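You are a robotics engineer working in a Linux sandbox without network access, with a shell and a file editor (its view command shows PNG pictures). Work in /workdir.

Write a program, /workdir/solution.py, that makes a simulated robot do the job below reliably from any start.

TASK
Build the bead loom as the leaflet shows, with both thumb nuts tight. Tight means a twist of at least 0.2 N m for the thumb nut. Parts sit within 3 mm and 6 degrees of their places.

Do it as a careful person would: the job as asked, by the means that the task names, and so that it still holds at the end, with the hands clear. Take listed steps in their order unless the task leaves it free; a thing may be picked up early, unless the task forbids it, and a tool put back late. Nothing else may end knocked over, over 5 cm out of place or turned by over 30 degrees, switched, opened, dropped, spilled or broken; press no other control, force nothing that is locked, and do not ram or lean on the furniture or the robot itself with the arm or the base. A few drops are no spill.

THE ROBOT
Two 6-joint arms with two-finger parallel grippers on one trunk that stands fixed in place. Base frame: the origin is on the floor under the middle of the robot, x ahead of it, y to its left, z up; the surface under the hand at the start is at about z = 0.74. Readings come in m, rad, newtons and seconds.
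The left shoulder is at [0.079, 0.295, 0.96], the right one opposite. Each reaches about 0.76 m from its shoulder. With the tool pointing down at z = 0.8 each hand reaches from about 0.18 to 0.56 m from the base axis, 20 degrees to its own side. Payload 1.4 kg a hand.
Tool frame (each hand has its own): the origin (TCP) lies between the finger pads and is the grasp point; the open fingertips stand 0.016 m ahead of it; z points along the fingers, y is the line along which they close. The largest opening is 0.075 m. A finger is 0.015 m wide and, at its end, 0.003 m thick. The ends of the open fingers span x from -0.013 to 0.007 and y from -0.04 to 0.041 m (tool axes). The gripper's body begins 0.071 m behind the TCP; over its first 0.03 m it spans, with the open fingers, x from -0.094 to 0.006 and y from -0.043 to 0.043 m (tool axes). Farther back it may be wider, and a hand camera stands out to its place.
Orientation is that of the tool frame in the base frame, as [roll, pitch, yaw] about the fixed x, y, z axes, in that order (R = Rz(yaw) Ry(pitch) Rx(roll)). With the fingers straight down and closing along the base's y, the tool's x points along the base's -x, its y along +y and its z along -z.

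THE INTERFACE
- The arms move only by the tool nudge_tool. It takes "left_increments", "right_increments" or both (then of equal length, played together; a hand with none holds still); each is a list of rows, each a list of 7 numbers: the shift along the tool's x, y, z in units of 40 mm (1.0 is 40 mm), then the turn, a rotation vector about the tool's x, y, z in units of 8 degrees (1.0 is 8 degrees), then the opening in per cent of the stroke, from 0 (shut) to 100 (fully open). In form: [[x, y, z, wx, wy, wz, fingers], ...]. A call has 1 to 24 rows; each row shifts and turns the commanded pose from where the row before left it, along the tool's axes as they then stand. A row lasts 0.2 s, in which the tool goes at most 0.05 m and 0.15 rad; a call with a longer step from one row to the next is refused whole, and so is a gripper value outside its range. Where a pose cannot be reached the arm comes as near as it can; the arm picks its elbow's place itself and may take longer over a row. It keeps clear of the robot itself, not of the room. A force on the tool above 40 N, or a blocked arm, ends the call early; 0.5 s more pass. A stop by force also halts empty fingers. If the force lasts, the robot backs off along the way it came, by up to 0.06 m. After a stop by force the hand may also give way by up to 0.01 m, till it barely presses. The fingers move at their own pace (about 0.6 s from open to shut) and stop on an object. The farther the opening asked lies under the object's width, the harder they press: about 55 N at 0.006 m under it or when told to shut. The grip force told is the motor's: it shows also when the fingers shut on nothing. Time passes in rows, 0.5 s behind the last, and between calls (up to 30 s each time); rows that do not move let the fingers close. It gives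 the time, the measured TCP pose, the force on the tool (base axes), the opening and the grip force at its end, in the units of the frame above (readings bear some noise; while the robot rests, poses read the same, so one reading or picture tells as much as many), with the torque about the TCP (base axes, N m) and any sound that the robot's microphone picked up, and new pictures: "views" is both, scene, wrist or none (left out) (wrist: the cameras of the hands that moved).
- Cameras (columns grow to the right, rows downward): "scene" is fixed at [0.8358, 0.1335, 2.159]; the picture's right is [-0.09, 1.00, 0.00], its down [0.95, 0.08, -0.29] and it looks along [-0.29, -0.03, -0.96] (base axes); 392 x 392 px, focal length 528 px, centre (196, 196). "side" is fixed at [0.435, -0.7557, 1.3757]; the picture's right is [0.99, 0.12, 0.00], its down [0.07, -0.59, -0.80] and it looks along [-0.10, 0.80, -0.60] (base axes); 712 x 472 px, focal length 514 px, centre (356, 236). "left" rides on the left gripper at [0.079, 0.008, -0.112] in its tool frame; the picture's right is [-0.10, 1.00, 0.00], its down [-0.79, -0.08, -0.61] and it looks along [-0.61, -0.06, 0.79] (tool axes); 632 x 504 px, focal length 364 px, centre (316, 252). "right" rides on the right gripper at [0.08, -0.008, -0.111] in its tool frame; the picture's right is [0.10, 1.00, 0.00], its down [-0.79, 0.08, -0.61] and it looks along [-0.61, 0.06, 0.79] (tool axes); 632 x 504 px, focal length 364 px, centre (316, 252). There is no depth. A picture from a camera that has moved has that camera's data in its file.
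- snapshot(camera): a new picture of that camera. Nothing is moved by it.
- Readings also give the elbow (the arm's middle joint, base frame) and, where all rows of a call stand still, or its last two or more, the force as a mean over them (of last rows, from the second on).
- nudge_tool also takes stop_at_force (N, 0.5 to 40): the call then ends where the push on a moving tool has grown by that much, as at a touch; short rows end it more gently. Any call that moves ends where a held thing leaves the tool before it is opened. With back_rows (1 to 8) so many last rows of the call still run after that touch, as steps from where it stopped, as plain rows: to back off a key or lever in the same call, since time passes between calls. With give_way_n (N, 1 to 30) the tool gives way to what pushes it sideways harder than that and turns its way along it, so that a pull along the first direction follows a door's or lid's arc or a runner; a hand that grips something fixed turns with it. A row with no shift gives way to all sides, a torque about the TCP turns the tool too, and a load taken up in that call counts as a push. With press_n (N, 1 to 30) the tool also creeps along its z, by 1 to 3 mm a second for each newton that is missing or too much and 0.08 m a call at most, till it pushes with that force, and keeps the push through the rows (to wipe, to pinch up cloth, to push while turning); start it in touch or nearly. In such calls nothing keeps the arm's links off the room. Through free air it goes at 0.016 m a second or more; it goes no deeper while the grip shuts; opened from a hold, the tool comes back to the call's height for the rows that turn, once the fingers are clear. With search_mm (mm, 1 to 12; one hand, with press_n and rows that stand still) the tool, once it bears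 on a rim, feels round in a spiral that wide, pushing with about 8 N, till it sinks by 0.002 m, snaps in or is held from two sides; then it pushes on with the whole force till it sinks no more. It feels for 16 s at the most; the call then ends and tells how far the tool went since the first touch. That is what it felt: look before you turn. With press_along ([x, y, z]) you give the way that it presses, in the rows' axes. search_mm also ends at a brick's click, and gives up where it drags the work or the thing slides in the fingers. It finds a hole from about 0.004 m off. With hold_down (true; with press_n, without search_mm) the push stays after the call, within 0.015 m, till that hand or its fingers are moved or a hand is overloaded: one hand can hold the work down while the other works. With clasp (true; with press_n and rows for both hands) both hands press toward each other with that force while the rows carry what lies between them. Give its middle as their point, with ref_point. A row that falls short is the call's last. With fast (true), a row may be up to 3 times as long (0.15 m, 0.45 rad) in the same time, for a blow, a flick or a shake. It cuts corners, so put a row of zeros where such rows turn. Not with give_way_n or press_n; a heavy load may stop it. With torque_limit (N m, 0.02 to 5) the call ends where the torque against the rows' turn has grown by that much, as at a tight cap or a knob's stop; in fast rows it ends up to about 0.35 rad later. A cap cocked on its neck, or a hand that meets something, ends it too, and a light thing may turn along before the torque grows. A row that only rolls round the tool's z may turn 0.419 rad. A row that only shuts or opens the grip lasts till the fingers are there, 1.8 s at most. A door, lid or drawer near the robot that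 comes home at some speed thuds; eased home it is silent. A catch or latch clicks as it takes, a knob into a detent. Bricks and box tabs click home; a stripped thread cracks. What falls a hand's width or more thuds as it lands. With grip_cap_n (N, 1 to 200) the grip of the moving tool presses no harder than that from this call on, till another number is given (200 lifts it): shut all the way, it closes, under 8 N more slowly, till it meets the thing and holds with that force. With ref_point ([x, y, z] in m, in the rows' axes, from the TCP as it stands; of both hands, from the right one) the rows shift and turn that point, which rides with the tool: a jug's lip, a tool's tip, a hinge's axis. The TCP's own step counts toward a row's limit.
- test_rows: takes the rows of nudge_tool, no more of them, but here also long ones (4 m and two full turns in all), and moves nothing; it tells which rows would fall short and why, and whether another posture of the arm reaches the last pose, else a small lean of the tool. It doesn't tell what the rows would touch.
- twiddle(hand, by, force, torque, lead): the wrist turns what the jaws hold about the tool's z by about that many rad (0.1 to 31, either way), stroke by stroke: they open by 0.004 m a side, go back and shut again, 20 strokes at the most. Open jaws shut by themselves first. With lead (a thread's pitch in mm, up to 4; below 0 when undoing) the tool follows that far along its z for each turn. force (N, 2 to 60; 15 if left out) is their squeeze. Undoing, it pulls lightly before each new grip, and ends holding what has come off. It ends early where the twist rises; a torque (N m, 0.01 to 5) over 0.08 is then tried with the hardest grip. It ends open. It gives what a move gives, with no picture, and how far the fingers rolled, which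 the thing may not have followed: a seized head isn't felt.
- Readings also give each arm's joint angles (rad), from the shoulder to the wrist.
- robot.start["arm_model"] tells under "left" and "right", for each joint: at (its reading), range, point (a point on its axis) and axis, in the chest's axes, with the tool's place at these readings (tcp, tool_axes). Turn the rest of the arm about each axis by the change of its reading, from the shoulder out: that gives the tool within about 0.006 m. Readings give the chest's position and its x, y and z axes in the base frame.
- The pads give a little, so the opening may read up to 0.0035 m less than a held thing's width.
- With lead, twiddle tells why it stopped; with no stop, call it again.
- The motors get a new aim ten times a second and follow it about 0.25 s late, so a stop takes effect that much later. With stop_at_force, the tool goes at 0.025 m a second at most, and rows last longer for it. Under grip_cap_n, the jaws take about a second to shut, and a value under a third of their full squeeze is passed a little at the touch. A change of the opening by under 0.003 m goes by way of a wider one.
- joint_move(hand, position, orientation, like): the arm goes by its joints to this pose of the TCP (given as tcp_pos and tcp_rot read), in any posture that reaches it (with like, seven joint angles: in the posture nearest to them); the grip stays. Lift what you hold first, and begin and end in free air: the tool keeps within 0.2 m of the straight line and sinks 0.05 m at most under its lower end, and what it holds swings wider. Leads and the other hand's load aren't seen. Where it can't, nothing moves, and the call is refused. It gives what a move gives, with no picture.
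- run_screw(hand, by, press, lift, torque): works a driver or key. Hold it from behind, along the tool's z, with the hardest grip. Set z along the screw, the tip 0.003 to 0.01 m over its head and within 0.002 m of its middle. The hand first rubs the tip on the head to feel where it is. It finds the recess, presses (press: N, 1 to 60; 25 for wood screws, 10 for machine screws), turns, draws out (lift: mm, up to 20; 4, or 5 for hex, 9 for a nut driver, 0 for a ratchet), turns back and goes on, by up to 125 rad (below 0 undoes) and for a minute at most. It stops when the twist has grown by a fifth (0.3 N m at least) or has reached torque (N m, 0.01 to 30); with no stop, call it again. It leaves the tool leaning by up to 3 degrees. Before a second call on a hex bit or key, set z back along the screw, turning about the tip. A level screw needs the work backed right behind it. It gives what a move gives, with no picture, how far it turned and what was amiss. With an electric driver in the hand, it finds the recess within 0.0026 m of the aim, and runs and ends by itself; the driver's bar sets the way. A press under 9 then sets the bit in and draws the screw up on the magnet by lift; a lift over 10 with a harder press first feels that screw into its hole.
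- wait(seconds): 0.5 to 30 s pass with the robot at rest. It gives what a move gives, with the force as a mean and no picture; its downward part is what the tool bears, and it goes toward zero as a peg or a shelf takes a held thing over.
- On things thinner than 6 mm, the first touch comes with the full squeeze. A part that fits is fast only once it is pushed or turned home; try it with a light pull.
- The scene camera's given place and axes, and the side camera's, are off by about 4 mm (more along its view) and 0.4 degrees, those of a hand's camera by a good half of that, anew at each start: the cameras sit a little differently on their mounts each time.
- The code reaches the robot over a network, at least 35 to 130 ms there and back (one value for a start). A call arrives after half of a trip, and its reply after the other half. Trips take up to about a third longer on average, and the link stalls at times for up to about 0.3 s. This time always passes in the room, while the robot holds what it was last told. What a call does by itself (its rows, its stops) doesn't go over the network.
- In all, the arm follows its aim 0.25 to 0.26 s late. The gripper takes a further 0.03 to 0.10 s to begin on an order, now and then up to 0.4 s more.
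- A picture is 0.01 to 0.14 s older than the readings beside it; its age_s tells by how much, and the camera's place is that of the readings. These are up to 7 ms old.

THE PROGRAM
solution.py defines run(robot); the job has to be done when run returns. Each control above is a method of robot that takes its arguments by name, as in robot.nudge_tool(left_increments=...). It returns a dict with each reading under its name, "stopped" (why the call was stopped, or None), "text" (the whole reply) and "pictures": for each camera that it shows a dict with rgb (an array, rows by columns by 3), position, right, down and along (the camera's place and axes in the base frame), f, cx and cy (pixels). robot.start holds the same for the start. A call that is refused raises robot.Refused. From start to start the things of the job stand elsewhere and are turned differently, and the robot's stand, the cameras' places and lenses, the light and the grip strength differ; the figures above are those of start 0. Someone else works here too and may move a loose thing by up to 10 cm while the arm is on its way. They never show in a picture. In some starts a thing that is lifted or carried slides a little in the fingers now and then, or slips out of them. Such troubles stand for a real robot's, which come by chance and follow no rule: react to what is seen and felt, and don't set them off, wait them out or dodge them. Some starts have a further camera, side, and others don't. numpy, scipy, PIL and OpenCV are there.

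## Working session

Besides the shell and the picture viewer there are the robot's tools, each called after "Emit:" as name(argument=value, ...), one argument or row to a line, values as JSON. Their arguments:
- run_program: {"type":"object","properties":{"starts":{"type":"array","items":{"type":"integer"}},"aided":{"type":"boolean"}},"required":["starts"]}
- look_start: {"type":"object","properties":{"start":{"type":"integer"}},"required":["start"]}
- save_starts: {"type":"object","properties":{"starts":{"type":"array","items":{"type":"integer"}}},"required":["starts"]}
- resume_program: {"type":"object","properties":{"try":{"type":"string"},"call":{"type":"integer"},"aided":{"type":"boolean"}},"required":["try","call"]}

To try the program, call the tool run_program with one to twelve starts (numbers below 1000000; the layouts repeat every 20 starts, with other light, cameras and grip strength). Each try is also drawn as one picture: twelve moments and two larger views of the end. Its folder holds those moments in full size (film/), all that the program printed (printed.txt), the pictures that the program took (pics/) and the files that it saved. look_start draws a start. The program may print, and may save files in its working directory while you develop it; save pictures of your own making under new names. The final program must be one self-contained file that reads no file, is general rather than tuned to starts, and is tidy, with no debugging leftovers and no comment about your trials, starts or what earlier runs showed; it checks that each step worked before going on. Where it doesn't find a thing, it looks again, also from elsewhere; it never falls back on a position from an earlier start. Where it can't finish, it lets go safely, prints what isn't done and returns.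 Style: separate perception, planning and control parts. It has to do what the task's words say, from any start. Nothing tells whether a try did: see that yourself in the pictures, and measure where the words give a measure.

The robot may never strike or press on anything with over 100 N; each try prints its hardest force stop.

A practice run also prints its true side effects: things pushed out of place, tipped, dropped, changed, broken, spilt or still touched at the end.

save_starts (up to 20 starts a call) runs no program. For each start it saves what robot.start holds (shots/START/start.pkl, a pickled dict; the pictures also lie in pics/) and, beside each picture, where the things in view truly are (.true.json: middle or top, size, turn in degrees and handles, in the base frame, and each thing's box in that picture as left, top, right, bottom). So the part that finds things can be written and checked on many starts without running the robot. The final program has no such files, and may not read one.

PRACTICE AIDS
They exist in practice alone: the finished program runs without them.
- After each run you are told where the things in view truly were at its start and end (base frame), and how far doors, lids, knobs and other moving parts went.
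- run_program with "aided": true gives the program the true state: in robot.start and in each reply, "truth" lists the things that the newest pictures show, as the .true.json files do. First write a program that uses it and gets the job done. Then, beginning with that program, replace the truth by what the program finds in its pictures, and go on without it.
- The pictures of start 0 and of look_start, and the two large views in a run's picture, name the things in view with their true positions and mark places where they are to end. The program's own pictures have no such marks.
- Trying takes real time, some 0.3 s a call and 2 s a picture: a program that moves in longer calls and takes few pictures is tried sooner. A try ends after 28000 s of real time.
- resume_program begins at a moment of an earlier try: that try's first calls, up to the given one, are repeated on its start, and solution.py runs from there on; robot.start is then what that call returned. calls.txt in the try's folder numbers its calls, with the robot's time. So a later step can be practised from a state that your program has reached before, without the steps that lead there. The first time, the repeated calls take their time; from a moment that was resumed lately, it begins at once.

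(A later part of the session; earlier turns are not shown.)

```bash
cd /workdir; cat src/p8*.py
```

```text
# ==================================================================================================
# Control: looking, picking, inserting and tightening
# ==================================================================================================

class Worker:
    """The skills of both arms. Each one checks its result and raises Trouble if it did not work."""

    SEATED = 2.4
    TIGHT, STALLED = 0.52, 0.40  # torque readings in N m, which include the wrist's friction

    def __init__(self, robot):
        self.robot, self.world = robot, World()
        self.base, self.turned = self.world.base, Counter()
        self.arms = {hand: Arm(robot, hand) for hand in self.world.hands.values()}
        picture = robot.start["pictures"]["scene"]
        axes = np.transpose([picture["right"], picture["down"], picture["along"]])
        place = pose_of(Rotation.from_matrix(axes).as_matrix(), np.array(picture["position"]) * 1000)
        self.scene = Frame(self.world.filter, None, place, spread(6, 6, 10, 0.6, 0.6, 0.6))

    def note(self, *words):
        pass

    def view(self, arm):
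        pictures = arm.reply["pictures"] or self.robot.snapshot(camera=arm.name)["pictures"]
        return View(pictures[arm.name], arm.hand.camera)

    def see(self, arm, first=(), sure=()):
        """Updates the world from the arm's newest picture. The bodies in sure must not be missed in it."""
        matches = self.world.observe(self.view(arm), first)
        for body in sure:
            match = matches.get(body)
            if not body.known or match and match.count > 30 and match.score < World.GOOD_FIT:
                if body.parent is not arm.hand:
                    self.doubt(body, matches)
                raise Trouble(f"the {body.kind.name} is not where it was")
        return matches

    def doubt(self, body, matches):
        """Gives up the place of a body that did not show, or that of its holder if that did not either."""
        holder = matches.get(body.parent)
        (body.parent if body.parent and not (holder and holder.score > World.SURE_FIT) else body).lose()

    def travel(self, arm, goal, look=True):
        if arm.calls > 4:
            arm.reset()
        arm.follow(route(self.world, arm.hand, goal), look)

    def park(self, arm):
        goal = parking_pose(arm.hand.side)
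        if norm(arm.hand.pose[:3, 3] - goal[:3, 3]) > 45:
            self.travel(arm, goal, look=False)

    def use(self, hand):
        """The hand's arm, after the other one has made room."""
        for other, arm in self.arms.items():
            if other is not hand:
                self.park(arm)
        return self.arms[hand]

    def check_grip(self, arm):
        """Gives up a part that has left the fingers."""
        for body in self.world.held(arm.hand):
            if arm.hand.width < 4:
                body.lose()

    def look_from(self, hand, lookout, calibrate=False):
        arm = self.use(hand)
        arm.opening = arm.opening if self.world.held(hand) else FULL_OPENING
        try:
            self.travel(arm, lookout)
        except Trouble:
            self.check_grip(arm)
        if calibrate:
            self.world.calibrate(self.view(arm))
        matches = self.see(arm)
        Search(self.world, self.view(arm)).discover(self.world.missing())
        return matches

    def look_from_above(self):
        """Looks for the large things with the fixed camera."""
        view = View(self.robot.snapshot(camera="scene")["pictures"]["scene"], self.scene)
        Search(self.world, view).discover([body for body in self.world.missing() if body.kind in (BASE, LEAFLET)])

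    def survey(self):
        """Clears the view, then looks over the whole table, which also calibrates the arms."""
        for hand in sorted(self.arms, key=lambda hand: -hand.side * hand.pose[1, 3]):
            self.arms[hand].jump(joint_angles(hand.side, parking_pose(hand.side)))
        self.look_from_above()
        for hand in self.arms:
            for index, lookout in enumerate(lookouts(hand, LOOKOUTS)):
                self.look_from(hand, lookout, calibrate=index == 0)

    def search(self, body):
        """Looks for a missing body, first from where its last place is seen best."""
        views = [(hand, lookout) for hand in self.arms for lookout in lookouts(hand, LOOKOUTS + MORE_LOOKOUTS)]
        views.sort(key=lambda view: off_centre(view[1], body.pose[:3, 3]))
        near, far = views[:6], sorted(views[6:], key=lambda view: view[0].side)
        for hand, lookout in near + far:
            if not body.found:
                self.look_from(hand, lookout)

    def aim_at(self, arm, goal, run_up, point, tolerance, bodies):
        """Brings the tool to goal(), as seen, until a point of its frame is within tolerance sideways."""
        for attempt in range(5):
            arm.settle(goal(), shift(*run_up) @ goal())
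            self.see(arm, bodies, bodies)
            miss = carry(arm.hand.pose, point) - carry(goal(), point)
            turned = norm(to_twist(inverse(goal()) @ arm.hand.pose)[3:])
            self.note("aim", miss, turned / DEG)
            if norm(miss[:2]) < tolerance * (1 + 0.2 * attempt) and abs(miss[2]) < 3 and turned < 1.5 * DEG:
                break

    def grip(self, plan):
        """Shuts the fingers on a part."""
        arm, body, grasp = self.use(plan.hand), plan.body, plan.grasp
        bodies = [body.parent, body] if body.parent else [body]
        way, planned = upward(body.pose @ grasp.tool), body.pose

        def above(height):
            return shift(*way * height) @ body.pose @ grasp.tool

        arm.opening = min(grasp.width + 2 * plan.gap, FULL_OPENING)
        self.travel(arm, within_reach(arm.hand, above(grasp.depth + 35)))
        self.see(arm, bodies, [body])
        if norm(carry(planned, body.kind.hull) - carry(body.pose, body.kind.hull)).max() > 18:
            raise Trouble(f"the {body.kind.name} has moved")
        self.aim_at(arm, lambda: above(grasp.depth + 5), 10 * way, 8 * Z, 1.5, bodies)
        arm.glide(above(0), look=True)
        self.see(arm, bodies)
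        miss = (arm.hand.pose - above(0))[:3, 3]
        if norm(miss) > 2.5:
            arm.glide(above(0), look=True)
            self.see(arm, bodies)
        self.note("at grasp", miss, (arm.hand.pose - above(0))[:3, 3])
        arm.relax()
        arm.set_opening(0, grip_cap_n=200)
        if abs(arm.hand.width - grasp.width + 1) > 3.5:
            raise Trouble(f"the fingers closed to {arm.hand.width:.0f} mm on a {body.kind.name}")
        self.world.take(body, arm.hand)

    def pick(self, plan):
        arm, body = self.arms[plan.hand], plan.body
        self.grip(plan)
        arm.glide(shift(z=22) @ arm.hand.pose, look=True)
        self.see(arm, [body], [body])
        self.note("in hand", to_twist(plan.grasp.tool @ body.local) * [1, 1, 1, 57, 57, 57], arm.hand.width)

    def insert(self, body, seat):
        """Carries a part over its seat, feels it home and lets go."""
        arm, base, local = self.use(body.parent), self.base, choose_place(self.world, body, seat)
        if local is None:
            raise Trouble(f"the {body.kind.name} in the hand cannot reach its place")

        def above(height):
            return base.pose @ shift(z=height) @ local @ inverse(body.local)

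        def height():
            self.see(arm, [base, body])
            self.note("at", to_twist(inverse(base.pose @ local) @ body.pose) * [1, 1, 1, 57, 57, 57])
            return (body.pose - base.pose @ local)[2, 3]

        inward = base.pose[:3, 0] * -np.sign(local[0, 3]) * (8 if body.kind is BAR else 0)
        self.travel(arm, within_reach(arm.hand, shift(*2 * inward) @ above(seat.depth + 20)))
        self.see(arm, [base, body], [base, body])
        tip = carry(body.local, Z * (-TENON if body.kind is CHEEK else 0))
        for _ in range(3):
            self.aim_at(arm, lambda: above(seat.depth + 3.5), 10 * Z + inward, tip, 1.1, [base, body])
            if self.sink(arm, above, height, seat.depth):
                break
            arm.glide(above(seat.depth + 8))
        else:
            raise Trouble(f"the {body.kind.name} does not go into its place")
        arm.relax()
        arm.set_opening(arm.hand.width + 9)
        self.world.seat(body, base, local)
        arm.withdraw(30, look=True)
        self.see(arm, [base, body], [body])

    def sink(self, arm, above, height, depth):
        """Lowers a part from over its first touch, wiggling where it catches. Tells whether it is seated."""
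        now, stuck = depth + 3.5, 0
        for _ in range(11):
            before = now
            if stuck:
                self.note("wiggle")
                arm.wiggle(above(now), 1 + 2.5 * stuck, 30 * stuck, 2.5)
                now = height()
                stuck = (stuck + 1) * (now > before - 2.5)
            else:
                goal = max(depth - 5.5 if now > depth - 2 else now - 14, -2)
                arm.glide(above(goal), 4, look=True, push=1.0 * (goal < 0 and now < depth - 2))
                now = height()
                stuck = int(now > max(goal, 0) + 3 or now > before - 1.5)
            if now < (min(2 * self.SEATED, depth / 3) if stuck > 1 else self.SEATED):
                return True
            if stuck > 3:
                break
        return False

    def tighten(self, nut, seat):
        """Runs a nut down with light strokes, in which the fingers slip once it is snug, then tightens it."""
        base, local = self.base, shift(z=-THREAD) @ seat.local
        strokes = choose_strokes(self.world, nut, base.pose @ local)
        if not strokes:
            raise Trouble("no hand has room to turn the nut")
        hand, tilt, headings = strokes
        arm, first, middle, last = self.use(hand), headings[0], headings[len(headings) // 2], headings[-1]
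        self.note("strokes", hand.name, tilt, first, last)

        def at(heading):
            return nut_tool(base.pose @ local, heading, tilt)

        def swing(start, end, **options):
            angles = start + (end - start) * eased(2 + int(abs(end - start) / 14))
            arm.follow(np.array([hand.readings_at(at(angle)) for angle in angles]), rest=2, fast=True, **options)

        arm.opening = NUT_OPENING
        self.travel(arm, within_reach(hand, shift(z=40) @ at(middle)))
        self.see(arm, [base, nut], [base, nut])
        self.aim_at(arm, lambda: shift(z=20) @ at(middle), 10 * Z, 8 * Z, 1.5, [base])
        arm.glide(at(middle))
        heading, snug = middle, False
        for stroke in range(int(4000 / (first - last))):
            swing(heading, first, look=True, opening=NUT_OPENING)
            self.see(arm, [base], [base])
            if arm.calls > 16:
                arm.reset()
            miss = (hand.pose - at(first))[:3, 3]
            if norm(miss) > 2.5:
                arm.glide(at(first))
            self.note("stroke", self.turned[nut], miss, (hand.pose - at(first))[:3, 3], arm.reply.get("truth"))
            if snug or self.turned[nut] > 360 * THREAD - 60 and stroke % 2 == 0:
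                heading, snug = self.wrench(arm, at, first, last), False
                if heading is None:
                    break
            else:
                try:
                    swing(first, last, opening=0, grip_cap_n=8)
                    snug = arm.twist() > 0.15
                except Trouble:
                    snug = True
                heading = min(headings, key=lambda angle: norm(to_twist(inverse(at(angle)) @ hand.pose)[3:]))
                self.note("   end", heading, (hand.pose - at(heading))[:3, 3], arm.twist() * 100, hand.width)
                if abs(hand.width - 25.5) > 3.5:
                    raise Trouble("the fingers lost the nut")
            self.turned[nut] += first - (heading or last)
            nut.put(base, shift(z=max(0, THREAD - self.turned[nut] / 360)) @ local,
                    spread(0.3, 0.3, 1.5, 0.5, 0.5, 0), spread(0, 0, 3, 0, 0, 0))
        else:
            raise Trouble("the nut does not get tight")
        arm.relax()
        arm.set_opening(NUT_OPENING)
        nut.put(base, local, spread(0.3, 0.3, 1, 0.5, 0.5, 0), spread(0, 0, 3, 0, 0, 0))
        arm.withdraw(30, look=True)
        self.see(arm, [base, nut])
        self.note("nut at", (nut.pose - base.pose @ local)[:3, 3], arm.reply.get("truth"))

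    def wrench(self, arm, at, heading, last):
        """Turns the nut by small steps with a hard grip. Returns None once it is tight, else the heading reached."""
        arm.relax()
        arm.set_opening(0, grip_cap_n=200)
        if abs(arm.hand.width - 25) > 3.5:
            raise Trouble("the fingers missed the nut")
        before, twists = self.base.pose, [0.0]
        while heading > last:
            heading -= 10 if twists[-1] < 0.25 else 4
            arm.follow(np.array([arm.hand.readings_at(at(heading))]), look=twists[-1] > 0.3, push=2.0, rest=2)
            twists.append(arm.twist())
            if twists[-2] > 0.3:
                self.see(arm, [self.base])
            spun = -to_twist(inverse(before) @ self.base.pose)[5] / DEG
            self.note("step", heading, twists[-1] * 100, spun, arm.reply.get("truth"))
            if sum(twists[-2:]) / 2 > (self.STALLED if spun > 3 else self.TIGHT):
                return None
        arm.relax()
        return heading


# ==================================================================================================
# The job
# ==================================================================================================

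class Job:
    """Goes through the steps of the leaflet, and sets each one right before going on."""

    ATTEMPTS = 7

    def __init__(self, robot):
        self.worker = Worker(robot)
        self.world, self.seats = self.worker.world, []
        self.parts, self.tight, self.setbacks = {}, set(), Counter()

    def is_filled(self, index):
        return index in self.parts and self.parts[index].parent is self.world.base

    def is_done(self, index):
        return self.is_filled(index) and (self.seats[index].kind is not NUT or self.parts[index] in self.tight)

    def locate(self, bodies):
        """Looks for all that is missing. The bodies named have to be found."""
        for body in self.world.missing():
            if body in bodies or body in [part.parent for part in bodies] or body.misses < 9:
                self.worker.search(body)
                body.misses = 0 if body.found else 9
        for body in bodies:
            if not body.known:
                raise Trouble(f"the {body.kind.name} is nowhere to be seen")

    def fill(self, index):
        seat, world = self.seats[index], self.world
        spare = [body for body in world.bodies if body.kind is seat.kind and body.parent is not world.base]
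        self.locate([world.base] + spare)
        part = next((body for body in spare if body.parent in self.worker.arms), None)
        if not part:
            empty = [other for k, other in enumerate(self.seats) if other.kind is seat.kind and not self.is_filled(k)]
            part, plan = choose_pick(world, spare, empty, self.setbacks)
            if not plan:
                raise Trouble(f"the {part.kind.name} cannot be brought to its place")
            self.worker.note("plan", seat.kind.name, plan.hand.name, plan.cost, plan.gap, plan.grasp.width)
            self.setbacks[part, plan.hand, plan.grasp.tool.tobytes()] += 0.6
            self.worker.pick(plan)
        self.parts = {k: body for k, body in self.parts.items() if body is not part} | {index: part}
        self.worker.insert(part, seat)

    def step(self, index):
        if not self.is_filled(index):
            self.fill(index)
        if not self.is_done(index):
            self.locate([self.world.base])
            self.worker.tighten(self.parts[index], self.seats[index])
            self.tight.add(self.parts[index])

    def recover(self):
        """Finds out which hands still hold a part, opens the others and raises them all."""
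        for hand, arm in self.worker.arms.items():
            self.worker.check_grip(arm)
            if hand.pose[2, 3] < TABLE + 130:
                arm.relax()
                if not self.world.held(hand):
                    arm.set_opening(max(hand.width + 10 * (arm.opening == 0), 30))
                arm.withdraw(45)

    def build(self):
        self.worker.survey()
        self.locate([self.world.base])
        self.seats, attempts, shaken = seats(self.world.base.pose), Counter(), False
        while (index := next((k for k in range(len(self.seats)) if not self.is_done(k)), None)) is not None:
            attempts[index] += 1
            if attempts[index] > self.ATTEMPTS:
                return
            try:
                if shaken:
                    self.recover()
                shaken = True
                self.step(index)
                shaken = False
                self.worker.note("done", index)
            except Trouble as trouble:
                self.worker.note("TROUBLE", trouble)
                print(f"Trying again: {trouble}.")

    def finish(self):
        self.recover()
        for arm in self.worker.arms.values():
            self.worker.park(arm)
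        undone = [seat.kind.name for index, seat in enumerate(self.seats) if not self.is_done(index)]
        print("Not done: " + ", ".join(undone or ["all"]) if undone or not self.seats else "The loom is built.")


def run(robot):
    job = Job(robot)
    try:
        job.build()
    except (Trouble, robot.Refused) as trouble:
        print(f"Giving up: {trouble}.")
    job.finish()
```

```bash
cd /workdir; cat src/p2*.py src/p3*.py src/p4*.py
```

```text
# ==================================================================================================
# Perception: one Kalman filter over the arms' errors, the cameras and the parts
# ==================================================================================================

class Filter:
    """The joint covariance of the error terms of all frames."""

    def __init__(self):
        self.frames, self.cov = [], np.zeros((0, 0))

    def add(self, frame, cov):
        self.frames.append(frame)
        self.cov = block_diag(self.cov, cov)
        return slice(len(self.cov) - len(cov), len(self.cov))

    def loosen(self, frame, cov, keep=1.0):
        """Keeps a share of what is known of the frame's own terms and adds this uncertainty."""
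        self.cov[frame.slot] *= keep
        self.cov[:, frame.slot] *= keep
        self.cov[frame.slot, frame.slot] += cov

    def update(self, jacobian, information, pull):
        link = self.cov @ jacobian.T
        gain = link @ np.linalg.inv(np.eye(6) + information @ jacobian @ link)
        self.cov -= gain @ information @ link.T
        self.cov = (self.cov + self.cov.T) / 2
        step = gain @ pull
        for frame in self.frames:
            frame.correct(step[frame.slot])


class Frame:
    """A pose relative to a parent frame (None is the robot's base), with a twist as its error."""

    def __init__(self, estimates, parent, local, cov):
        self.filter, self.parent, self.local = estimates, parent, local
        self.slot = estimates.add(self, cov)

    @property
    def pose(self):
        return self.parent.pose @ self.local if self.parent else self.local

    def jacobian(self):
        """The frame's twist about the base origin for each error term of the filter."""
        result = self.parent.jacobian() if self.parent else np.zeros((6, len(self.filter.cov)))
        result[:, self.slot] += self.own_jacobian()
        return result

    def own_jacobian(self):
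        return adjoint(self.pose)

    def correct(self, step):
        self.local = self.local @ from_twist(step)


class Linkage(Frame):
    """An arm's joints, which differ from their readings by offset, sag under weight and backlash."""

    MASSES = [(1, (0, 0, 132), 1.2), (2, (120, 0, 50), 0.9), (3, (20, 0, -50), 0.45), (4, (0, 0, -30), 0.4),
              (5, (0, 0, -90), 0.7)]

    def __init__(self, estimates, side):
        mount = Frame(estimates, None, SAME, spread(5, 5, 3, 0.1, 0.1, 0.5))
        sigmas = np.r_[[30] * 6, 0, 1, 2.5, 6, 6, 0, [2.5] * 6] / 1000
        super().__init__(estimates, mount, SAME, np.diag(sigmas ** 2))
        self.side = side
        self.terms = np.r_[[0] * 6, 0, 1.3, 3, 7, 7, 0, -2.5, [0] * 5] / 1000
        self.read(np.zeros(6), np.zeros(6))

    def features(self, q, drive):
        links = link_poses(self.side, q)
        twists, torque = joint_twists(self.side, links), np.zeros(6)
        for link, centre, mass in self.MASSES:
            weight = -9.81e-3 * mass * Z
            torque[:link + 1] += (np.r_[weight, np.cross(carry(links[link], centre), weight)] @ twists)[:link + 1]
        return np.hstack([np.eye(6), np.diag(torque), np.diag(drive)])

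    def read(self, readings, drive):
        """Takes the motors' angles and the way, from -1 to 1, in which each one is driven."""
        self.readings, self.drive = readings, drive
        self.effects = self.features(readings, drive)
        self.weight = np.diag(self.effects, 6)
        self.correct(0)

    def correct(self, step):
        self.terms = self.terms + step
        self.links = link_poses(self.side, self.readings + self.effects @ self.terms)
        self.local = self.links[-1]

    def own_jacobian(self):
        return adjoint(self.parent.pose) @ joint_twists(self.side, self.links) @ self.effects

    def true_angles(self, tools):
        return joint_angles(self.side, inverse(self.parent.pose) @ tools)

    def readings_at(self, tool, drive=np.zeros(6)):
        q = self.true_angles(tool)
        return q - self.features(q - self.terms[:6], drive) @ self.terms if np.isfinite(q).all() else q


class Hand(Frame):
    """The true tool frame: the linkage's, plus a small error that changes as the arm moves."""

    WANDER = spread(0.7, 0.7, 0.7, 0.2, 0.2, 0.2)
    FINGERS, PALM, JAWS = {side: finger_shape(side) for side in (1, -1)}, palm_shape(), open_jaws_shape()

    def __init__(self, estimates, name):
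        side = SIDES[name]
        super().__init__(estimates, Linkage(estimates, side), SAME, self.WANDER)
        mount = shift(79.5, 7.9 * side, -111.4) @ turn(Z, (90 + 5.6 * side) * DEG) @ turn(X, -37.74 * DEG)
        self.camera = Frame(estimates, self, mount, spread(2.5, 2.5, 3.5, 0.3, 0.3, 0.3))
        self.name, self.side, self.width = name, side, FULL_OPENING

    def read(self, readings, drive, width):
        keep = 0.9 * np.exp(-norm(readings - self.parent.readings) / 0.4)
        self.local = from_twist(keep * to_twist(self.local))
        self.filter.loosen(self, self.WANDER * (1 - keep ** 2), keep)
        self.parent.read(readings, drive)
        self.width = width

    def readings_at(self, tool, drive=np.zeros(6)):
        """The motor angles at which the tool truly has this pose."""
        return self.parent.readings_at(tool @ inverse(self.local), drive)

    def pose_at(self, readings):
        """The pose that the tool truly has at these motor angles."""
        linkage = self.parent
        q = readings + linkage.features(readings, np.zeros(6)) @ linkage.terms
        return linkage.parent.pose @ tool_pose(self.side, q) @ self.local

    def parts(self):
        """The gripper's shapes with their poses."""
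        pose = self.pose
        fingers = [(shape, pose @ shift(y=side * self.width / 2)) for side, shape in self.FINGERS.items()]
        return fingers + [(self.PALM, pose)]


Samples = namedtuple("Samples", "pixels normals outline motion")
Match = namedtuple("Match", "score count twist information pull")


class View:
    """One picture, in which shapes are fitted to edges."""

    STRONG = 14.0

    def __init__(self, picture, camera):
        self.camera, self.focal = camera, picture["f"]
        self.centre = np.array([picture["cx"], picture["cy"]]) - 0.5
        self.image = cv2.GaussianBlur(picture["rgb"].astype(np.float32), (0, 0), 0.6)
        self.size = np.array(self.image.shape[1::-1])
        self.directions = self.edge_directions()
        self.random = np.random.default_rng(0)

    def edge_directions(self):
        """Cosine and sine of twice the direction of the colour gradient, scaled by its strength."""
        dx, dy = (cv2.Sobel(self.image, -1, *order, scale=0.125) for order in ((1, 0), (0, 1)))
        xx, yy, xy = (np.einsum("ijk,ijk->ij", a, b) for a, b in ((dx, dx), (dy, dy), (dx, dy)))
        doubled = np.dstack([xx - yy, 2 * xy]) / (xx + yy + (self.STRONG / 2) ** 2)[..., None]
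        return cv2.GaussianBlur(doubled, (0, 0), 1.5)

    def project(self, points):
        return points[..., :2] / np.maximum(points[..., 2:], 1.0) * self.focal + self.centre

    def inside(self, pixels, border=4):
        return ((pixels > border) & (pixels < self.size - 1 - border)).all(-1)

    @staticmethod
    def lookup(image, pixels, border=cv2.BORDER_REPLICATE):
        return cv2.remap(image, pixels.astype(np.float32), None, cv2.INTER_LINEAR, borderMode=border)

    @staticmethod
    def hidden(points, solids):
        """Tells for points in the camera's frame whether one of the convex solids is in the way."""
        if not solids or not len(points):
            return np.zeros(len(points), bool)
        planes, starts = np.vstack(solids), np.cumsum([0] + [len(solid) for solid in solids[:-1]])
        slope = points @ planes[:, :3].T + 1e-9
        crossing = -planes[:, 3] / slope
        enters = np.maximum.reduceat(np.where(slope < 0, crossing, 0), starts, axis=1)
        leaves = np.minimum.reduceat(np.where(slope > 0, crossing, 1), starts, axis=1)
        return (np.maximum(enters, 0) < np.minimum(leaves, 1)).any(1)

    def samples(self, shape, pose, others):
        """The visible edge samples of a shape at a pose in the camera's frame."""
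        own, tangents, outward = shape.seen_from(inverse(pose)[:3, 3])
        points, rotation = carry(pose, own), pose[:3, :3]
        pixels = self.project(points)
        along = self.project(points + tangents @ rotation.T) - pixels
        kept = np.flatnonzero(self.inside(pixels) & (norm(along) * points[:, 2] > 0.25 * self.focal))
        kept = kept[::max(1, int(2.0 * pose[2, 3] / (self.focal * shape.step)))]
        back = inverse(pose)
        kept = kept[~self.hidden(points[kept], others + [planes @ back for planes in shape.planes])]
        own, points, pixels = own[kept], points[kept], pixels[kept]
        normals = unit(along[kept, ::-1] * [-1, 1])
        lens = np.zeros((len(kept), 2, 3))
        lens[:, :, :2], lens[:, :, 2] = np.eye(2), -points[:, :2] / points[:, 2:]
        lens = lens @ rotation * (self.focal / points[:, 2, None, None])
        outline = np.sign(np.einsum("ni,nij,nj->n", normals, lens, outward[kept]))
        return Samples(pixels, normals, outline, np.concatenate([lens, np.cross(own[:, None], lens)], axis=2))

    def edges_near(self, samples, radius):
        """Offsets along the normals, and weights, of the three strongest edges by each sample."""
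        steps = np.arange(-radius - 1, radius + 1.1, 0.5)
        line = samples.pixels[:, None] + steps[:, None] * samples.normals[:, None]
        across = (samples.normals[:, ::-1] * [-1, 1])[:, None]
        profile = sum(self.lookup(self.image, line + k * across) for k in (-1.3, 0, 1.3)) / 3
        slope = norm(profile[:, 2:] - profile[:, :-2])
        before, here, after = slope[:, :-2], slope[:, 1:-1], slope[:, 2:]
        peaks = here * ((here > before) & (here >= after))
        best = np.argsort(-peaks, axis=1)[:, :3]
        before, here, after, peaks = (np.take_along_axis(a, best, 1) for a in (before, here, after, peaks))
        fraction = np.clip(0.5 * (before - after) / np.minimum(before - 2 * here + after, -1e-6), -1, 1)
        return steps[2:-2][best] + 0.5 * fraction, np.clip((peaks - 2) / (self.STRONG - 2), 0, 1)

    def guesses(self, samples, prior, count=2):
        """Twists within the prior that lay the samples on edges of like direction, by random search."""
        values, axes = np.linalg.eigh(prior)
        root = axes * np.sqrt(np.maximum(values, 0))
        stride = 1 + len(samples.pixels) // 120
        pixels, normals, motion = samples.pixels[::stride], samples.normals[::stride], samples.motion[::stride] @ root
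        doubled = np.c_[normals[:, 0] ** 2 - normals[:, 1] ** 2, 2 * normals.prod(1)]
        reach = np.sqrt((motion ** 2).sum((1, 2)).mean())
        if reach < 2:
            return [np.zeros(6)]

        def merit(draws):
            spots = pixels + (draws @ motion.reshape(-1, 6).T).reshape(len(draws), -1, 2)
            found = self.lookup(self.directions, spots, cv2.BORDER_CONSTANT)
            return found.reshape(len(draws), -1) @ doubled.ravel() / len(pixels) - 0.004 * (draws ** 2).sum(1)

        draws = self.random.normal(size=(int(np.clip(12 * reach ** 2, 300, 6000)), 6)) * 1.3
        draws[0] = 0
        draws = draws[np.argsort(-merit(draws))[:12]]
        for scatter in (5, 3, 1.5):
            tries = draws[:, None] + self.random.normal(size=(len(draws), 60, 6)) * min(1, scatter / reach)
            tries[:, 0] = draws
            merits = merit(tries.reshape(-1, 6)).reshape(len(draws), -1)
            draws = tries[np.arange(len(draws)), merits.argmax(1)][np.argsort(-merits.max(1))]
        chosen = []
        for draw in draws:
            if all(norm(motion @ (draw - other)).mean() > 3 for other in chosen):
                chosen.append(draw)
        return [root @ draw for draw in chosen[:count]]

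    def refine(self, shape, pose, others, prior, twist):
        """Pulls the shape onto the edges. A seventh term takes up outlines that look too wide or narrow."""
        prior, state = block_diag(prior, 0.3 ** 2), np.r_[twist, 0]
        for radius, widths in ((6, (2.5, 2.0, 1.5, 1.2)), (3, (1.2, 0.9, 0.9))):
            samples = self.samples(shape, pose @ from_twist(state[:6]), others)
            if len(samples.pixels) < 12:
                return None
            offsets, weights = self.edges_near(samples, radius)
            jacobian = np.c_[np.einsum("ni,nij->nj", samples.normals, samples.motion), samples.outline]
            offsets += (jacobian[:, :6] @ state[:6])[:, None]
            for width in widths:
                likely = weights * np.exp(-0.5 * ((offsets - (jacobian @ state)[:, None]) / width) ** 2)
                rows, best = np.arange(len(likely)), likely.argmax(1)
                weight = likely[rows, best] / (likely.sum(1) + 0.05) * weights[rows, best] / width ** 2
                information = jacobian.T @ (jacobian * weight[:, None])
                pull = jacobian.T @ (weight * offsets[rows, best])
                state = prior @ np.linalg.solve(np.eye(7) + information @ prior, pull)
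        share = information[:6, 6] / (information[6, 6] + 1 / prior[6, 6])
        return Match(likely.max(1).mean(), len(likely), state[:6],
                     information[:6, :6] - np.outer(share, information[6, :6]), pull[:6] - share * pull[6])

    def match(self, shape, pose, others, prior):
        """The best fit of a shape near a pose in the camera's frame, or None if too little of it shows."""
        samples = self.samples(shape, pose, others)
        if len(samples.pixels) < 12:
            return None
        matches = [self.refine(shape, pose, others, prior, twist) for twist in self.guesses(samples, prior)]
        return max(filter(None, matches), key=lambda match: match.score, default=None)


@dataclass(eq=False)
class Kind:
    name: str
    shape: Shape
    axis: np.ndarray = None  # the axis of a round part, about which it looks the same

    def __post_init__(self):
        corners = np.vstack(self.shape.corners)
        self.hull = corners[ConvexHull(corners).vertices]
        self.middle, self.half = (corners.max(0) + corners.min(0)) / 2, np.ptp(corners, axis=0) / 2
        self.radius = norm(corners - self.middle).max()


BASE, STAND, REST = Kind("base", base_shape()), Kind("stand", stand_shape()), Kind("rest", rest_shape())
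CHEEK, BAR, LEAFLET = Kind("cheek", cheek_shape()), Kind("bar", bar_shape()), Kind("leaflet", leaflet_shape())
ROLLER, REED, NUT = Kind("roller", roller_shape(), X), Kind("reed", reed_shape(), X), Kind("nut", nut_shape(), Z)
TEAL, RED = Kind("teal spool", spool_shape(), Z), Kind("red spool", spool_shape(), Z)
TRUNK = Kind("trunk", trunk_shape())


STOCK = [BASE, LEAFLET, REST, REST, STAND, STAND, BAR, BAR, TEAL, RED, NUT, NUT]
CONTENTS = {STAND: [(CHEEK, shift(0, 24, 16)), (CHEEK, shift(0, -24, 16))],
            REST: [(ROLLER, shift(0, 24, 19.7)), (REED, shift(0, -24.4, 20))]}
# The ways in which each part can lie on the table.
STANCES = {CHEEK: [shift(z=5.9) @ turn(X, way * np.pi / 2) for way in (1, -1)],
           ROLLER: [shift(z=11)], REED: [shift(z=6)], BAR: [SAME],
           NUT: [SAME, shift(z=12.9) @ ALONG_X, shift(z=NUT_HEIGHT) @ turn(X, np.pi)],
           TEAL: [SAME, shift(z=17) @ ALONG_X], RED: [SAME, shift(z=17) @ ALONG_X]}


class Body(Frame):
    """A thing on the table, in another thing or in a hand."""

    def __init__(self, estimates, kind):
        super().__init__(estimates, None, SAME, np.zeros((6, 6)))
        self.kind, self.slack = kind, np.zeros((6, 6))
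        self.found, self.handled, self.misses = False, False, 0

    @property
    def known(self):
        return self.found and (not isinstance(self.parent, Body) or self.parent.known)

    def put(self, parent, local, cov, slack, axes=SAME):
        """Sets the pose anew. cov is its uncertainty and slack how it may be moved, both in these axes."""
        convert = adjoint(axes)
        if self.kind.axis is not None:
            convert[3:] -= np.outer(self.kind.axis, self.kind.axis @ convert[3:])
        self.parent, self.local, self.found, self.misses = parent, local, True, 0
        self.slack = convert @ slack @ convert.T
        self.filter.loosen(self, convert @ cov @ convert.T, keep=0)

    def put_on_table(self, pose):
        self.put(None, pose, spread(8, 8, 0.2, 0.05, 0.05, 4), spread(8, 8, 0, 0, 0, 6), level_axes(pose))

    def put_on_things(self, pose):
        self.put(None, pose, spread(8, 8, 6, 8, 8, 4), spread(5, 5, 3, 4, 4, 5), level_axes(pose))

    def lose(self):
        """Forgets where the body is, but for a hint where to look first."""
        self.local, self.parent, self.found = self.pose, None, False


class World:
    """All that is known about the hands and the things, kept up to date from pictures."""

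    GOOD_FIT, SURE_FIT = 0.45, 0.58

    def __init__(self):
        self.filter = Filter()
        self.hands = {name: Hand(self.filter, name) for name in SIDES}
        self.bodies = []
        for kind in STOCK:
            holder = self.add(kind)
            for part, local in CONTENTS.get(kind, []):
                self.add(part).put(holder, local, spread(1, 1, 0.5, 1, 1, 1), spread(3, 3, 3, 3, 3, 3))
        self.base = self.bodies[0]

    def add(self, kind):
        self.bodies.append(Body(self.filter, kind))
        return self.bodies[-1]

    def missing(self):
        return [body for body in self.bodies if not body.found]

    def held(self, hand):
        return [body for body in self.bodies if body.parent is hand]

    def solids(self, view, pose, kind, without=()):
        """The convex solids, in the camera's frame, that may hide a thing of this kind at this pose."""
        back = inverse(view.camera.pose)
        target, shapes = carry(back @ pose, kind.middle), []
        for body in self.bodies:
            if body.known and body not in without:
                middle = carry(back @ body.pose, body.kind.middle)
                nearest = target * np.clip(middle @ target / (target @ target), 0, 1)
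                if norm(middle - nearest) < body.kind.radius + kind.radius:
                    shapes.append((body.kind.shape, body.pose))
        if view.camera.parent:
            shapes += view.camera.parent.parts()
        return [planes @ inverse(back @ place) for shape, place in shapes for planes in shape.planes]

    def relation(self, view, frame):
        """A frame's pose as the camera sees it, the Jacobian of its twist and that twist's covariance."""
        jacobian = adjoint(inverse(frame.pose)) @ (frame.jacobian() - view.camera.jacobian())
        return inverse(view.camera.pose) @ frame.pose, jacobian, jacobian @ self.filter.cov @ jacobian.T

    def absorb(self, view, frame, match, doubt):
        """Updates the filter with a match whose twist is, beyond its noise, uncertain by doubt."""
        soften = np.linalg.inv(np.eye(6) + match.information @ doubt)
        self.filter.update(self.relation(view, frame)[1], soften @ match.information, soften @ match.pull)

    def track(self, view, body, loose=True):
        """Fits a body near where it is expected. Returns the match, or None if it is out of sight.

        A loose body may also have been moved a little.
        """
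        shape, others = body.kind.shape, self.solids(view, body.pose, body.kind, [body])
        pose, _, prior = self.relation(view, body)
        pixel = norm(pose[:3, 3]) / view.focal
        doubt = spread(*[0.4 * pixel] * 3, *[0.25 * pixel / body.kind.radius / DEG] * 3)
        ray = pose[:3, 3] @ pose[:3, :3] * 0.6 * pixel / body.kind.radius
        doubt[:3, :3] += np.outer(ray, ray)
        match = view.match(shape, pose, others, prior + doubt)
        if loose and match and match.score < 0.85:
            moved = view.match(shape, pose, others, prior + doubt + body.slack)
            if moved and moved.score > max(match.score + 0.08, self.GOOD_FIT + 0.08):
                self.filter.loosen(body, body.slack)
                match = moved
        if not match or match.score < self.GOOD_FIT:
            return match
        jump = norm(match.twist[:3]) + norm(match.twist[3:]) * body.kind.radius
        if jump > 8:
            self.absorb(view, body, match, doubt + spread(*[jump / 30] * 3, *[jump / 30 / body.kind.radius / DEG] * 3))
            pose, _, prior = self.relation(view, body)
            match = view.match(shape, pose, others, prior + 4 * doubt)
        if match:
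            self.absorb(view, body, match, doubt)
        return match

    def observe(self, view, first=()):
        """Tracks all known bodies in a picture, the named and the large ones first. Returns their matches.

        A thing on the table that twice fails to show where it should is taken to have been moved.
        """
        bodies = [*first] + sorted((body for body in self.bodies if body not in first), key=lambda body: -body.kind.radius)
        matches = {body: self.track(view, body, body in first or not body.parent) for body in bodies if body.known}
        for body, match in matches.items():
            if match and match.score > self.SURE_FIT:
                body.misses = 0
            elif match and match.score < 0.33 and match.count > 60 and not body.parent:
                body.misses += norm(body.pose[:3, 3] - view.camera.pose[:3, 3]) < 480
                if body.misses > 1:
                    body.lose()
        return matches

    def take(self, body, hand):
        """Hands a body to the fingers that have shut on it."""
        local, body.handled = inverse(hand.pose) @ body.pose, True
        body.put(hand, local, spread(1.2, 1.2, 1.0, 1.5, 2, 1.5), spread(4, 0.3, 4, 1, 8, 1), inverse(local))

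    def seat(self, body, holder, local):
        """Records that a body sits in another, with a little play."""
        body.put(holder, local, spread(0.4, 0.4, 0.3, 1, 0.5, 1), spread(2, 2, 3, 3, 3, 3))

    def calibrate(self, view):
        """Finds how the camera sits on its hand from the outline of the open fingers."""
        hand = view.camera.parent
        pose, _, prior = self.relation(view, hand)
        match = view.match(hand.JAWS, pose, [], prior)
        if match and match.score > 0.7:
            self.absorb(view, hand, match, spread(0.5, 0.3, 0.7, 2, 2, 2))
        return match
```

```bash
cd /workdir; cat src/p5*.py src/p7*.py
```

```text
# ==================================================================================================
# Perception: finding things whose place is not known
# ==================================================================================================

Sighting = namedtuple("Sighting", "score pose")


def paints(view):
    """Masks of what differs from the table, judged against the colour of the wood nearby."""
    image = view.image + 2
    red, green, blue = image.transpose(2, 0, 1)
    bright = red + green + blue
    wood = (red > 1.3 * blue) & (green > 0.66 * red) & (green < 1.02 * red) & (bright > 0.6 * np.percentile(bright, 85))
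    colour = np.median(image[wood] if wood.any() else image.reshape(-1, 3), axis=0)
    wood &= norm(image / bright[..., None] - colour / colour.sum()) < 0.06
    coarse = cv2.resize(np.dstack([image * wood[..., None], wood]), None, fx=1 / 8, fy=1 / 8, interpolation=cv2.INTER_AREA)
    coarse = cv2.GaussianBlur(coarse, (0, 0), 5) + 0.02 * np.r_[colour, 1].astype(np.float32)
    relative = image / cv2.resize(coarse[..., :3] / coarse[..., 3:], tuple(view.size))
    red, green, blue = relative.transpose(2, 0, 1)
    return {"odd": norm(relative - 1) > 0.27, "dark": green < 0.7, "white": (blue > 1.2 * red) & (green > 0.7),
            "teal": green > 1.5 * red, "red": red > 1.8 * green, "warm": red > 0.9 * green}


def silhouette(view, shapes):
    """The mask of the pixels that shapes cover at their poses."""
    mask, back = np.zeros(view.image.shape[:2], np.uint8), inverse(view.camera.pose)
    for shape, pose in shapes:
        for corners in (carry(back @ pose, corners) for corners in shape.corners):
            if (corners[:, 2] > 1).all():
                outline = np.clip(view.project(corners), -5000, 5000).round().astype(np.int32)
                cv2.fillConvexPoly(mask, cv2.convexHull(outline), 1)
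    return mask


class Search:
    """Finds things in a picture: footprints vote for likely places, and the edge fit decides."""

    TABLE_X, TABLE_Y, SMALL_X, NEAR = (170, 900), (-720, 720), 800, 570
    LOOKS = {BASE: {"dark": 0.4}, STAND: {"dark": 0.2}, REST: {"dark": 0.5}, BAR: {"dark": 0.7},
             LEAFLET: {"white": 0.4}, TEAL: {"teal": 0.06, "white": 0.15}, RED: {"red": 0.06, "white": 0.15},
             NUT: {"odd": 0.5}, ROLLER: {"dark": 0.4, "warm": 0.6}, REED: {"odd": 0.4}, CHEEK: {"warm": 0.6}}

    def __init__(self, world, view):
        self.world, self.view, self.paints = world, view, paints(view)
        self.back = inverse(view.camera.pose)

    def unexplained(self):
        shapes = [(body.kind.shape, body.pose) for body in self.world.bodies if body.known]
        shapes += self.view.camera.parent.parts() if self.view.camera.parent else []
        return cv2.dilate(silhouette(self.view, shapes), np.ones((5, 5))) == 0

    def votes(self, evidence, points):
        pixels = self.view.project(points)
        columns, rows = np.moveaxis(np.clip(pixels + 1.5, 0, self.view.size + 1).astype(int), -1, 0)
        return evidence[rows, columns]

    def likely_poses(self, kind, free, count=3):
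        """Poses in which the thing's footprint covers odd pixels with the table around it, and their spacing."""
        leaning = kind is LEAFLET
        evidence = np.pad(np.where(self.paints["white" if leaning else "odd"], 1, -1).astype(np.float32) * free, 1)
        face, corners = (LEAFLET_BOARD, [(0, -209, 0), (297, 209, 0)]) if leaning else (SAME, kind.hull)
        middle, half = (np.max(corners, 0) + np.min(corners, 0)) / 2, np.ptp(corners, axis=0) / 2 * [1, 1, 0]
        pitch, grid = float(np.clip(half[:2].min() / 4, 3, 14)), np.mgrid[-1:1:5j, -1:1:5j, 0:1].reshape(3, -1).T
        inner, ring = 0.7 * half * grid, (half + 7 + pitch) * grid[np.abs(grid).max(1) == 1]
        weights = np.r_[[1 / len(inner)] * len(inner), [-0.7 / len(ring)] * len(ring)].astype(np.float32)
        probes = carry(face, middle + np.vstack([inner, ring]))
        spots = np.mgrid[slice(*self.TABLE_X, pitch), slice(*self.TABLE_Y, pitch), TABLE:TABLE + 1].reshape(3, -1).T
        seen = carry(self.back, spots + probes.mean(0))
        near = (kind is BASE) | (norm(seen) < self.NEAR) & (spots[:, 0] < self.SMALL_X)
        spots = spots[leaning | near & (self.votes(evidence, seen) > 0)]
        seen = carry(self.back, spots)[:, None].astype(np.float32)
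        headings = range(-60, 61, 5) if leaning else range(0, 180, 180 if abs(half[0] - half[1]) < 1 else 10)
        turns = [turn(Z, heading * DEG) for heading in headings]
        votes = np.array([self.votes(evidence, seen + np.float32(probes @ (self.back @ turned)[:3, :3].T)) @ weights
                          for turned in turns])
        best, poses = votes.max(0), []
        while len(poses) < count and best.max(initial=0) > (1.37 if kind is BAR else 0.9):
            index = best.argmax()
            poses.append(shift(*spots[index]) @ turns[votes[:, index].argmax()])
            best[norm(spots - spots[index]) < norm(half)] = 0
        return poses, pitch

    def looks_right(self, kind, shape, pose, free):
        covered = (silhouette(self.view, [(shape, pose)]) > 0) & free
        return covered.sum() > 40 and all(self.paints[paint][covered].mean() > share
                                          for paint, share in self.LOOKS[kind].items())

    def fit(self, kind, shape, poses, reach):
        """The edge fits of a shape that lies on the table near each of these poses."""
        others = self.world.solids(self.view, poses[0], kind)
        for pose in poses:
            level = adjoint(level_axes(pose))
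            prior = level @ spread(reach, reach, 1, 0.3, 0.3, 6) @ level.T
            match = self.view.match(shape, self.back @ pose, others, prior)
            if match and match.count > min(3 * kind.radius, 100):
                x, y, _, _, _, angle = np.linalg.solve(level, match.twist)
                yield Sighting(match.score, pose_of(turn(Z, angle)[:3, :3] @ pose[:3, :3], pose[:3, 3] + (x, y, 0)))

    def sightings(self, body):
        """Places that look like the body, with all that sits in it, standing on the table."""
        kind, shape, free = body.kind, Shape(body.kind.shape.step), self.unexplained()
        shape.join(kind.shape, SAME)
        for part in self.world.held(body):
            shape.join(part.kind.shape, part.local)
        poses, pitch = self.likely_poses(kind, free)
        for pose in poses:
            if kind is BASE and pose[:3, 0] @ body.pose[:3, 0] < 0:
                pose = pose @ turn(Z, np.pi)
            if self.looks_right(kind, shape, pose, free):
                turned = [pose @ turn(Z, heading * DEG) for heading in range(0, 360, 15 if kind in CONTENTS else 360)]
                for sighting in self.fit(kind, shape, turned, 1.3 * pitch):
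                    if sighting.score > 0.73 and self.looks_right(kind, shape, sighting.pose, free):
                        yield sighting

    def discover(self, bodies):
        """Puts those of the missing bodies that stand on the table in the picture into the world."""
        for body in bodies:
            sightings = self.sightings(body) if body.kind in STOCK else []
            sighting = max(sightings, key=lambda sighting: sighting.score, default=None)
            if sighting:
                body.put_on_table(sighting.pose)
                self.world.track(self.view, body)


class Sweep(Search):
    """Finds a fallen part, on the table or on other things, by the edges that nothing else explains."""

    TILE, PITCH, NEAR, LEVELS = 100, 4, 430, (0, 8, 16, 28, 44, 62)

    def __init__(self, world, view):
        super().__init__(world, view)
        self.things = [body for body in world.bodies if body.known]
        screens = [(body.kind.shape, body.pose) for body in self.things if body.kind is LEAFLET]
        self.free = cv2.dilate(silhouette(view, screens + view.camera.parent.parts()), np.ones((5, 5))) == 0
        self.fresh = self.free.astype(np.float32)
        for body in self.things:
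            for pixel in self.samples(body.kind, body.pose, [body]).pixels:
                cv2.circle(self.fresh, pixel.round().astype(int).tolist(), 3, 0, -1)
        self.field = cv2.GaussianBlur(view.directions * self.fresh[..., None], (0, 0), 2)

    def samples(self, kind, pose, without=()):
        return self.view.samples(kind.shape, self.back @ pose, self.world.solids(self.view, pose, kind, without))

    def tiles(self, kind):
        """The middles of squares in sight, at each level at which something there could bear the part."""
        tops = np.vstack([[(0, 0, TABLE)]] + [carry(body.pose, body.kind.shape.edges[:, 0])
                                              for body in self.things if body.kind is not LEAFLET])
        for x, y in itertools.product(range(*self.TABLE_X, self.TILE), range(*self.TABLE_Y, self.TILE)):
            seen = carry(self.back, (x, y, TABLE))
            if 0 < seen[2] and norm(seen) < self.NEAR and self.view.inside(self.view.project(seen), -50):
                top = tops[norm(tops[:, :2] - (x, y)) < 0.7 * self.TILE + kind.radius, 2].max(initial=TABLE)
                yield from (shift(x, y, TABLE + level) for level in self.LEVELS if TABLE + level < top + 5)

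    def best_shift(self, kind, pose):
        """The pose, shifted within its tile to where its edges meet most fresh ones, with that merit."""
        points, tangents, _ = kind.shape.seen_from(inverse(self.back @ pose)[:3, 3])
        chosen = np.linspace(0, len(points) - 1, 48).astype(int)
        starts, ends = (carry(self.back @ pose, p[chosen]) for p in (points, points + tangents))
        along = unit(self.view.project(ends) - self.view.project(starts))
        doubled = np.c_[along[:, 1] ** 2 - along[:, 0] ** 2, -2 * along.prod(1)]
        span = slice(-self.TILE / 2, self.TILE / 2, self.PITCH)
        offsets = np.mgrid[span, span, 0:1].reshape(3, -1).T
        pixels = self.view.project(np.float32(starts) + np.float32(offsets @ self.back[:3, :3].T)[:, None])
        merits = self.view.lookup(self.field, pixels, cv2.BORDER_CONSTANT).reshape(len(offsets), -1) @ doubled.ravel()
        return Sighting(merits.max(), shift(*offsets[merits.argmax()]) @ pose)

    def sightings(self, body):
        kind, guesses = body.kind, []
        for stance in STANCES[kind] + [SAME] * (kind is CHEEK):
            spin = 360 if kind is CHEEK else 1 if kind.axis is Z and stance[2, 2] ** 2 > 0.5 else 180 + 180 * (kind is NUT)
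            headings = np.arange(0, spin, 450 / kind.radius)
            found = [(self.best_shift(kind, tile @ turn(Z, heading * DEG) @ stance), tile[2, 3] == TABLE)
                     for tile in self.tiles(kind) for heading in headings]
            for flat in (True, False):
                guesses += sorted((item for item in found if item[1] == flat), key=lambda item: -item[0].score)[:6]
        for guess, flat in guesses:
            level = adjoint(level_axes(guess.pose))
            prior = level @ (spread(4, 4, 0.5, 0.3, 0.3, 5) if flat else spread(4, 4, 6, 12, 12, 5)) @ level.T
            pose, others = guess.pose, self.world.solids(self.view, guess.pose, kind)
            for share in (1, 0.3):
                match = self.view.match(kind.shape, self.back @ pose, others, share * prior)
                pose = pose @ from_twist(match.twist) if match else pose
            pixels = self.samples(kind, pose).pixels
            if match and len(pixels) > 40 and self.looks_right(kind, kind.shape, pose, self.free):
                fresh = self.view.lookup(self.fresh, pixels[None]).mean()
                yield Sighting(match.score * min(1, fresh / 0.7) - 0.04 * (not flat), pose), flat

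    def discover(self, bodies):
        """Puts those of the missing parts that the picture shows into the world."""
        for body in bodies:
            sighting, flat = max(self.sightings(body), key=lambda item: item[0].score, default=(None, None))
            if sighting and sighting.score > 0.6:
                (body.put_on_table if flat else body.put_on_things)(sighting.pose)
                self.world.track(self.view, body)


# ==================================================================================================
# Control: one soft arm
# ==================================================================================================

class Trouble(Exception):
    """A step did not work as planned."""


class Arm:
    """Moves an arm along joint paths, with its command ahead of each joint by that joint's friction."""

    FRICTION = np.array([7, 18, 14, 14, 13, 13]) / 1000
    RUN_UP = np.array([12, 12, 12, 15, 15, 15]) / 1000
    STIFFNESS = np.array([80, 80, 80, 10, 10, 10]) * 1000

    def __init__(self, robot, hand):
        self.robot, self.hand, self.name = robot, hand, hand.name
        self.trims = {way: np.zeros(6) for way in (1, -1)}
        self.opening, self.command, self.drive, self.calls = FULL_OPENING, None, np.zeros(6), 0
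        self.read(robot.start)

    def read(self, reply):
        self.reply = reply
        rotation = Rotation.from_euler("xyz", reply[self.name + "_tcp_rot"]).as_matrix()
        self.readings = joint_angles(self.hand.side, pose_of(rotation, np.array(reply[self.name + "_tcp_pos"]) * 1000))
        if self.command is not None:
            self.drive = np.clip((self.command - self.readings) / self.FRICTION, -1, 1)
        self.hand.read(self.readings, self.drive, 1000 * reply[self.name + "_width"])

    def twist(self):
        """The torque about the vertical that the motors feel against a clockwise turn, in N m."""
        return self.reply[self.name + "_wrist_torque"][2]

    def leads(self, way):
        """How far the command runs ahead of each joint that moves this way. Lifting a long arm takes more."""
        lifting = 0.0028 * self.hand.parent.weight[1] - 0.013
        return way * self.FRICTION + self.trims[way] - (way < 0) * lifting * np.eye(6)[1]

    def jump(self, q):
        """A move by the robot's own planner, after which the command is known exactly."""
        pose = tool_pose(self.hand.side, q)
        reply = self.robot.joint_move(hand=self.name, position=(pose[:3, 3] / 1000).tolist(),
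                                      orientation=Rotation.from_matrix(pose[:3, :3]).as_euler("xyz").tolist(),
                                      like=np.insert(q, 2, 0).tolist())
        self.command, self.calls = q, 0
        self.read(reply)

    def reset(self):
        """Sets the command anew, since the robot's drifts from it with every call."""
        with suppress(self.robot.Refused):
            self.jump(self.command)

    def rows(self, commands, stride):
        rows, pose = [], tool_pose(self.hand.side, self.command)
        for command in commands:
            goal = tool_pose(self.hand.side, command)
            twist = to_twist(inverse(pose) @ goal)
            for step in between(pose, goal, 1 + int(max(norm(twist[:3]) / 48, norm(twist[3:]) / 0.145) / stride)):
                twist, pose = to_twist(inverse(pose) @ step), step
                rows.append([*twist[:3] / 40, *twist[3:] / (8 * DEG), 100 * self.opening / FULL_OPENING])
        return np.array(rows).tolist()

    def play(self, commands, look=False, **options):
        """Sends joint commands, one set a row. If the robot halts, the command is set anew where it stands."""
        if not np.isfinite(commands).all():
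            raise Trouble(f"the {self.name} arm is too short")
        rows = self.rows(commands, 3 if options.get("fast") else 1)
        for start in range(0, len(rows), 24):
            views = "wrist" if look and start + 24 >= len(rows) else "none"
            reply = self.robot.nudge_tool(**{self.name + "_increments": rows[start:start + 24]}, views=views, **options)
            if reply["stopped"] or "out of reach" in reply["text"]:
                self.command = None
                self.read(reply)
                self.command = self.readings
                self.reset()
                raise Trouble(reply["stopped"] or f"the {self.name} arm fell short")
        self.command, self.calls = commands[-1], self.calls + 1
        self.read(reply)

    def follow(self, path, look=False, opening=None, push=0.0, rest=1, **options):
        """Sets the fingers, passes through joint readings, one set a row, and rests at the last.

        All the way the joints bear down on what the tool touches with push newtons.
        """
        pause = [] if opening is None else [self.command]
        self.opening = self.opening if opening is None else opening
        links = self.hand.parent.links
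        load = -push * np.r_[Z, np.cross(links[-1][:3, 3], Z)] @ joint_twists(self.hand.side, links) / self.STIFFNESS
        steps = np.diff([self.readings, *path], axis=0)
        way = np.where(np.abs(steps) > 0.0008, np.sign(steps), np.clip(load / 0.004, -1, 1))
        commands = path + load + (self.leads(1) * (1 + way) + self.leads(-1) * (1 - way)) / 2
        self.play([*pause, *commands, *[commands[-1]] * rest], look, **options)

    def through(self, poses):
        return np.array([self.hand.readings_at(pose, self.drive) for pose in poses])

    def glide(self, goal, pace=5.0, look=False, push=0.0):
        """Moves the tool straight to the goal, by pace millimetres a row."""
        count = 1 + int(norm(goal[:3, 3] - self.hand.pose[:3, 3]) / pace)
        self.follow(self.through(between(self.hand.pose, goal, count)), look, push=push)

    def withdraw(self, distance, look=False):
        """Draws the fingers straight up and off, or as far as the arm can stretch."""
        goal = shift(*upward(self.hand.pose) * distance) @ self.hand.pose
        self.glide(within_reach(self.hand, goal), 8, look)

    def settle(self, goal, start):
        """Comes to the goal by way of the start, with every joint in steady motion, and looks."""
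        first = self.hand.readings_at(within_reach(self.hand, start))
        way = np.where(self.hand.readings_at(goal) > first, 1, -1)
        last = self.hand.readings_at(goal, way)
        if not np.isfinite(last).all():
            raise Trouble(f"the {self.name} arm is too short")
        first = last - way * np.maximum(way * (last - first), self.RUN_UP)
        back = np.linspace(self.readings, first, 3 + int(np.abs(first - self.readings).max() / 0.03))[1:]
        self.follow(np.vstack([back, np.linspace(first, last, 4)[1:]]), look=True)
        for sign, trims in self.trims.items():
            trims[:] = np.clip(trims + 0.5 * (way == sign) * np.clip(last - self.readings, -0.01, 0.01), -0.009, 0.009)

    def wiggle(self, centre, radius, heading, push):
        """Bears down and rubs to and fro through the centre, so that a part on a rim finds its hole."""
        rows = np.arange(1, 25)
        angles, offsets = (heading + 60 * ((rows - 1) // 8)) * DEG, radius * np.sin(rows * np.pi / 4)
        poses = [shift(offset * np.cos(angle), offset * np.sin(angle)) @ centre for offset, angle in zip(offsets, angles)]
        self.follow(np.array([self.hand.readings_at(pose) for pose in poses[:-2] + [centre]]), look=True, push=push)

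    def relax(self):
        """Takes all load off the joints."""
        self.follow(np.array([self.readings]))

    def set_opening(self, opening, look=False, **options):
        self.opening = float(np.clip(opening, 0, FULL_OPENING))
        self.play([self.command] * 2, look, **options)
```

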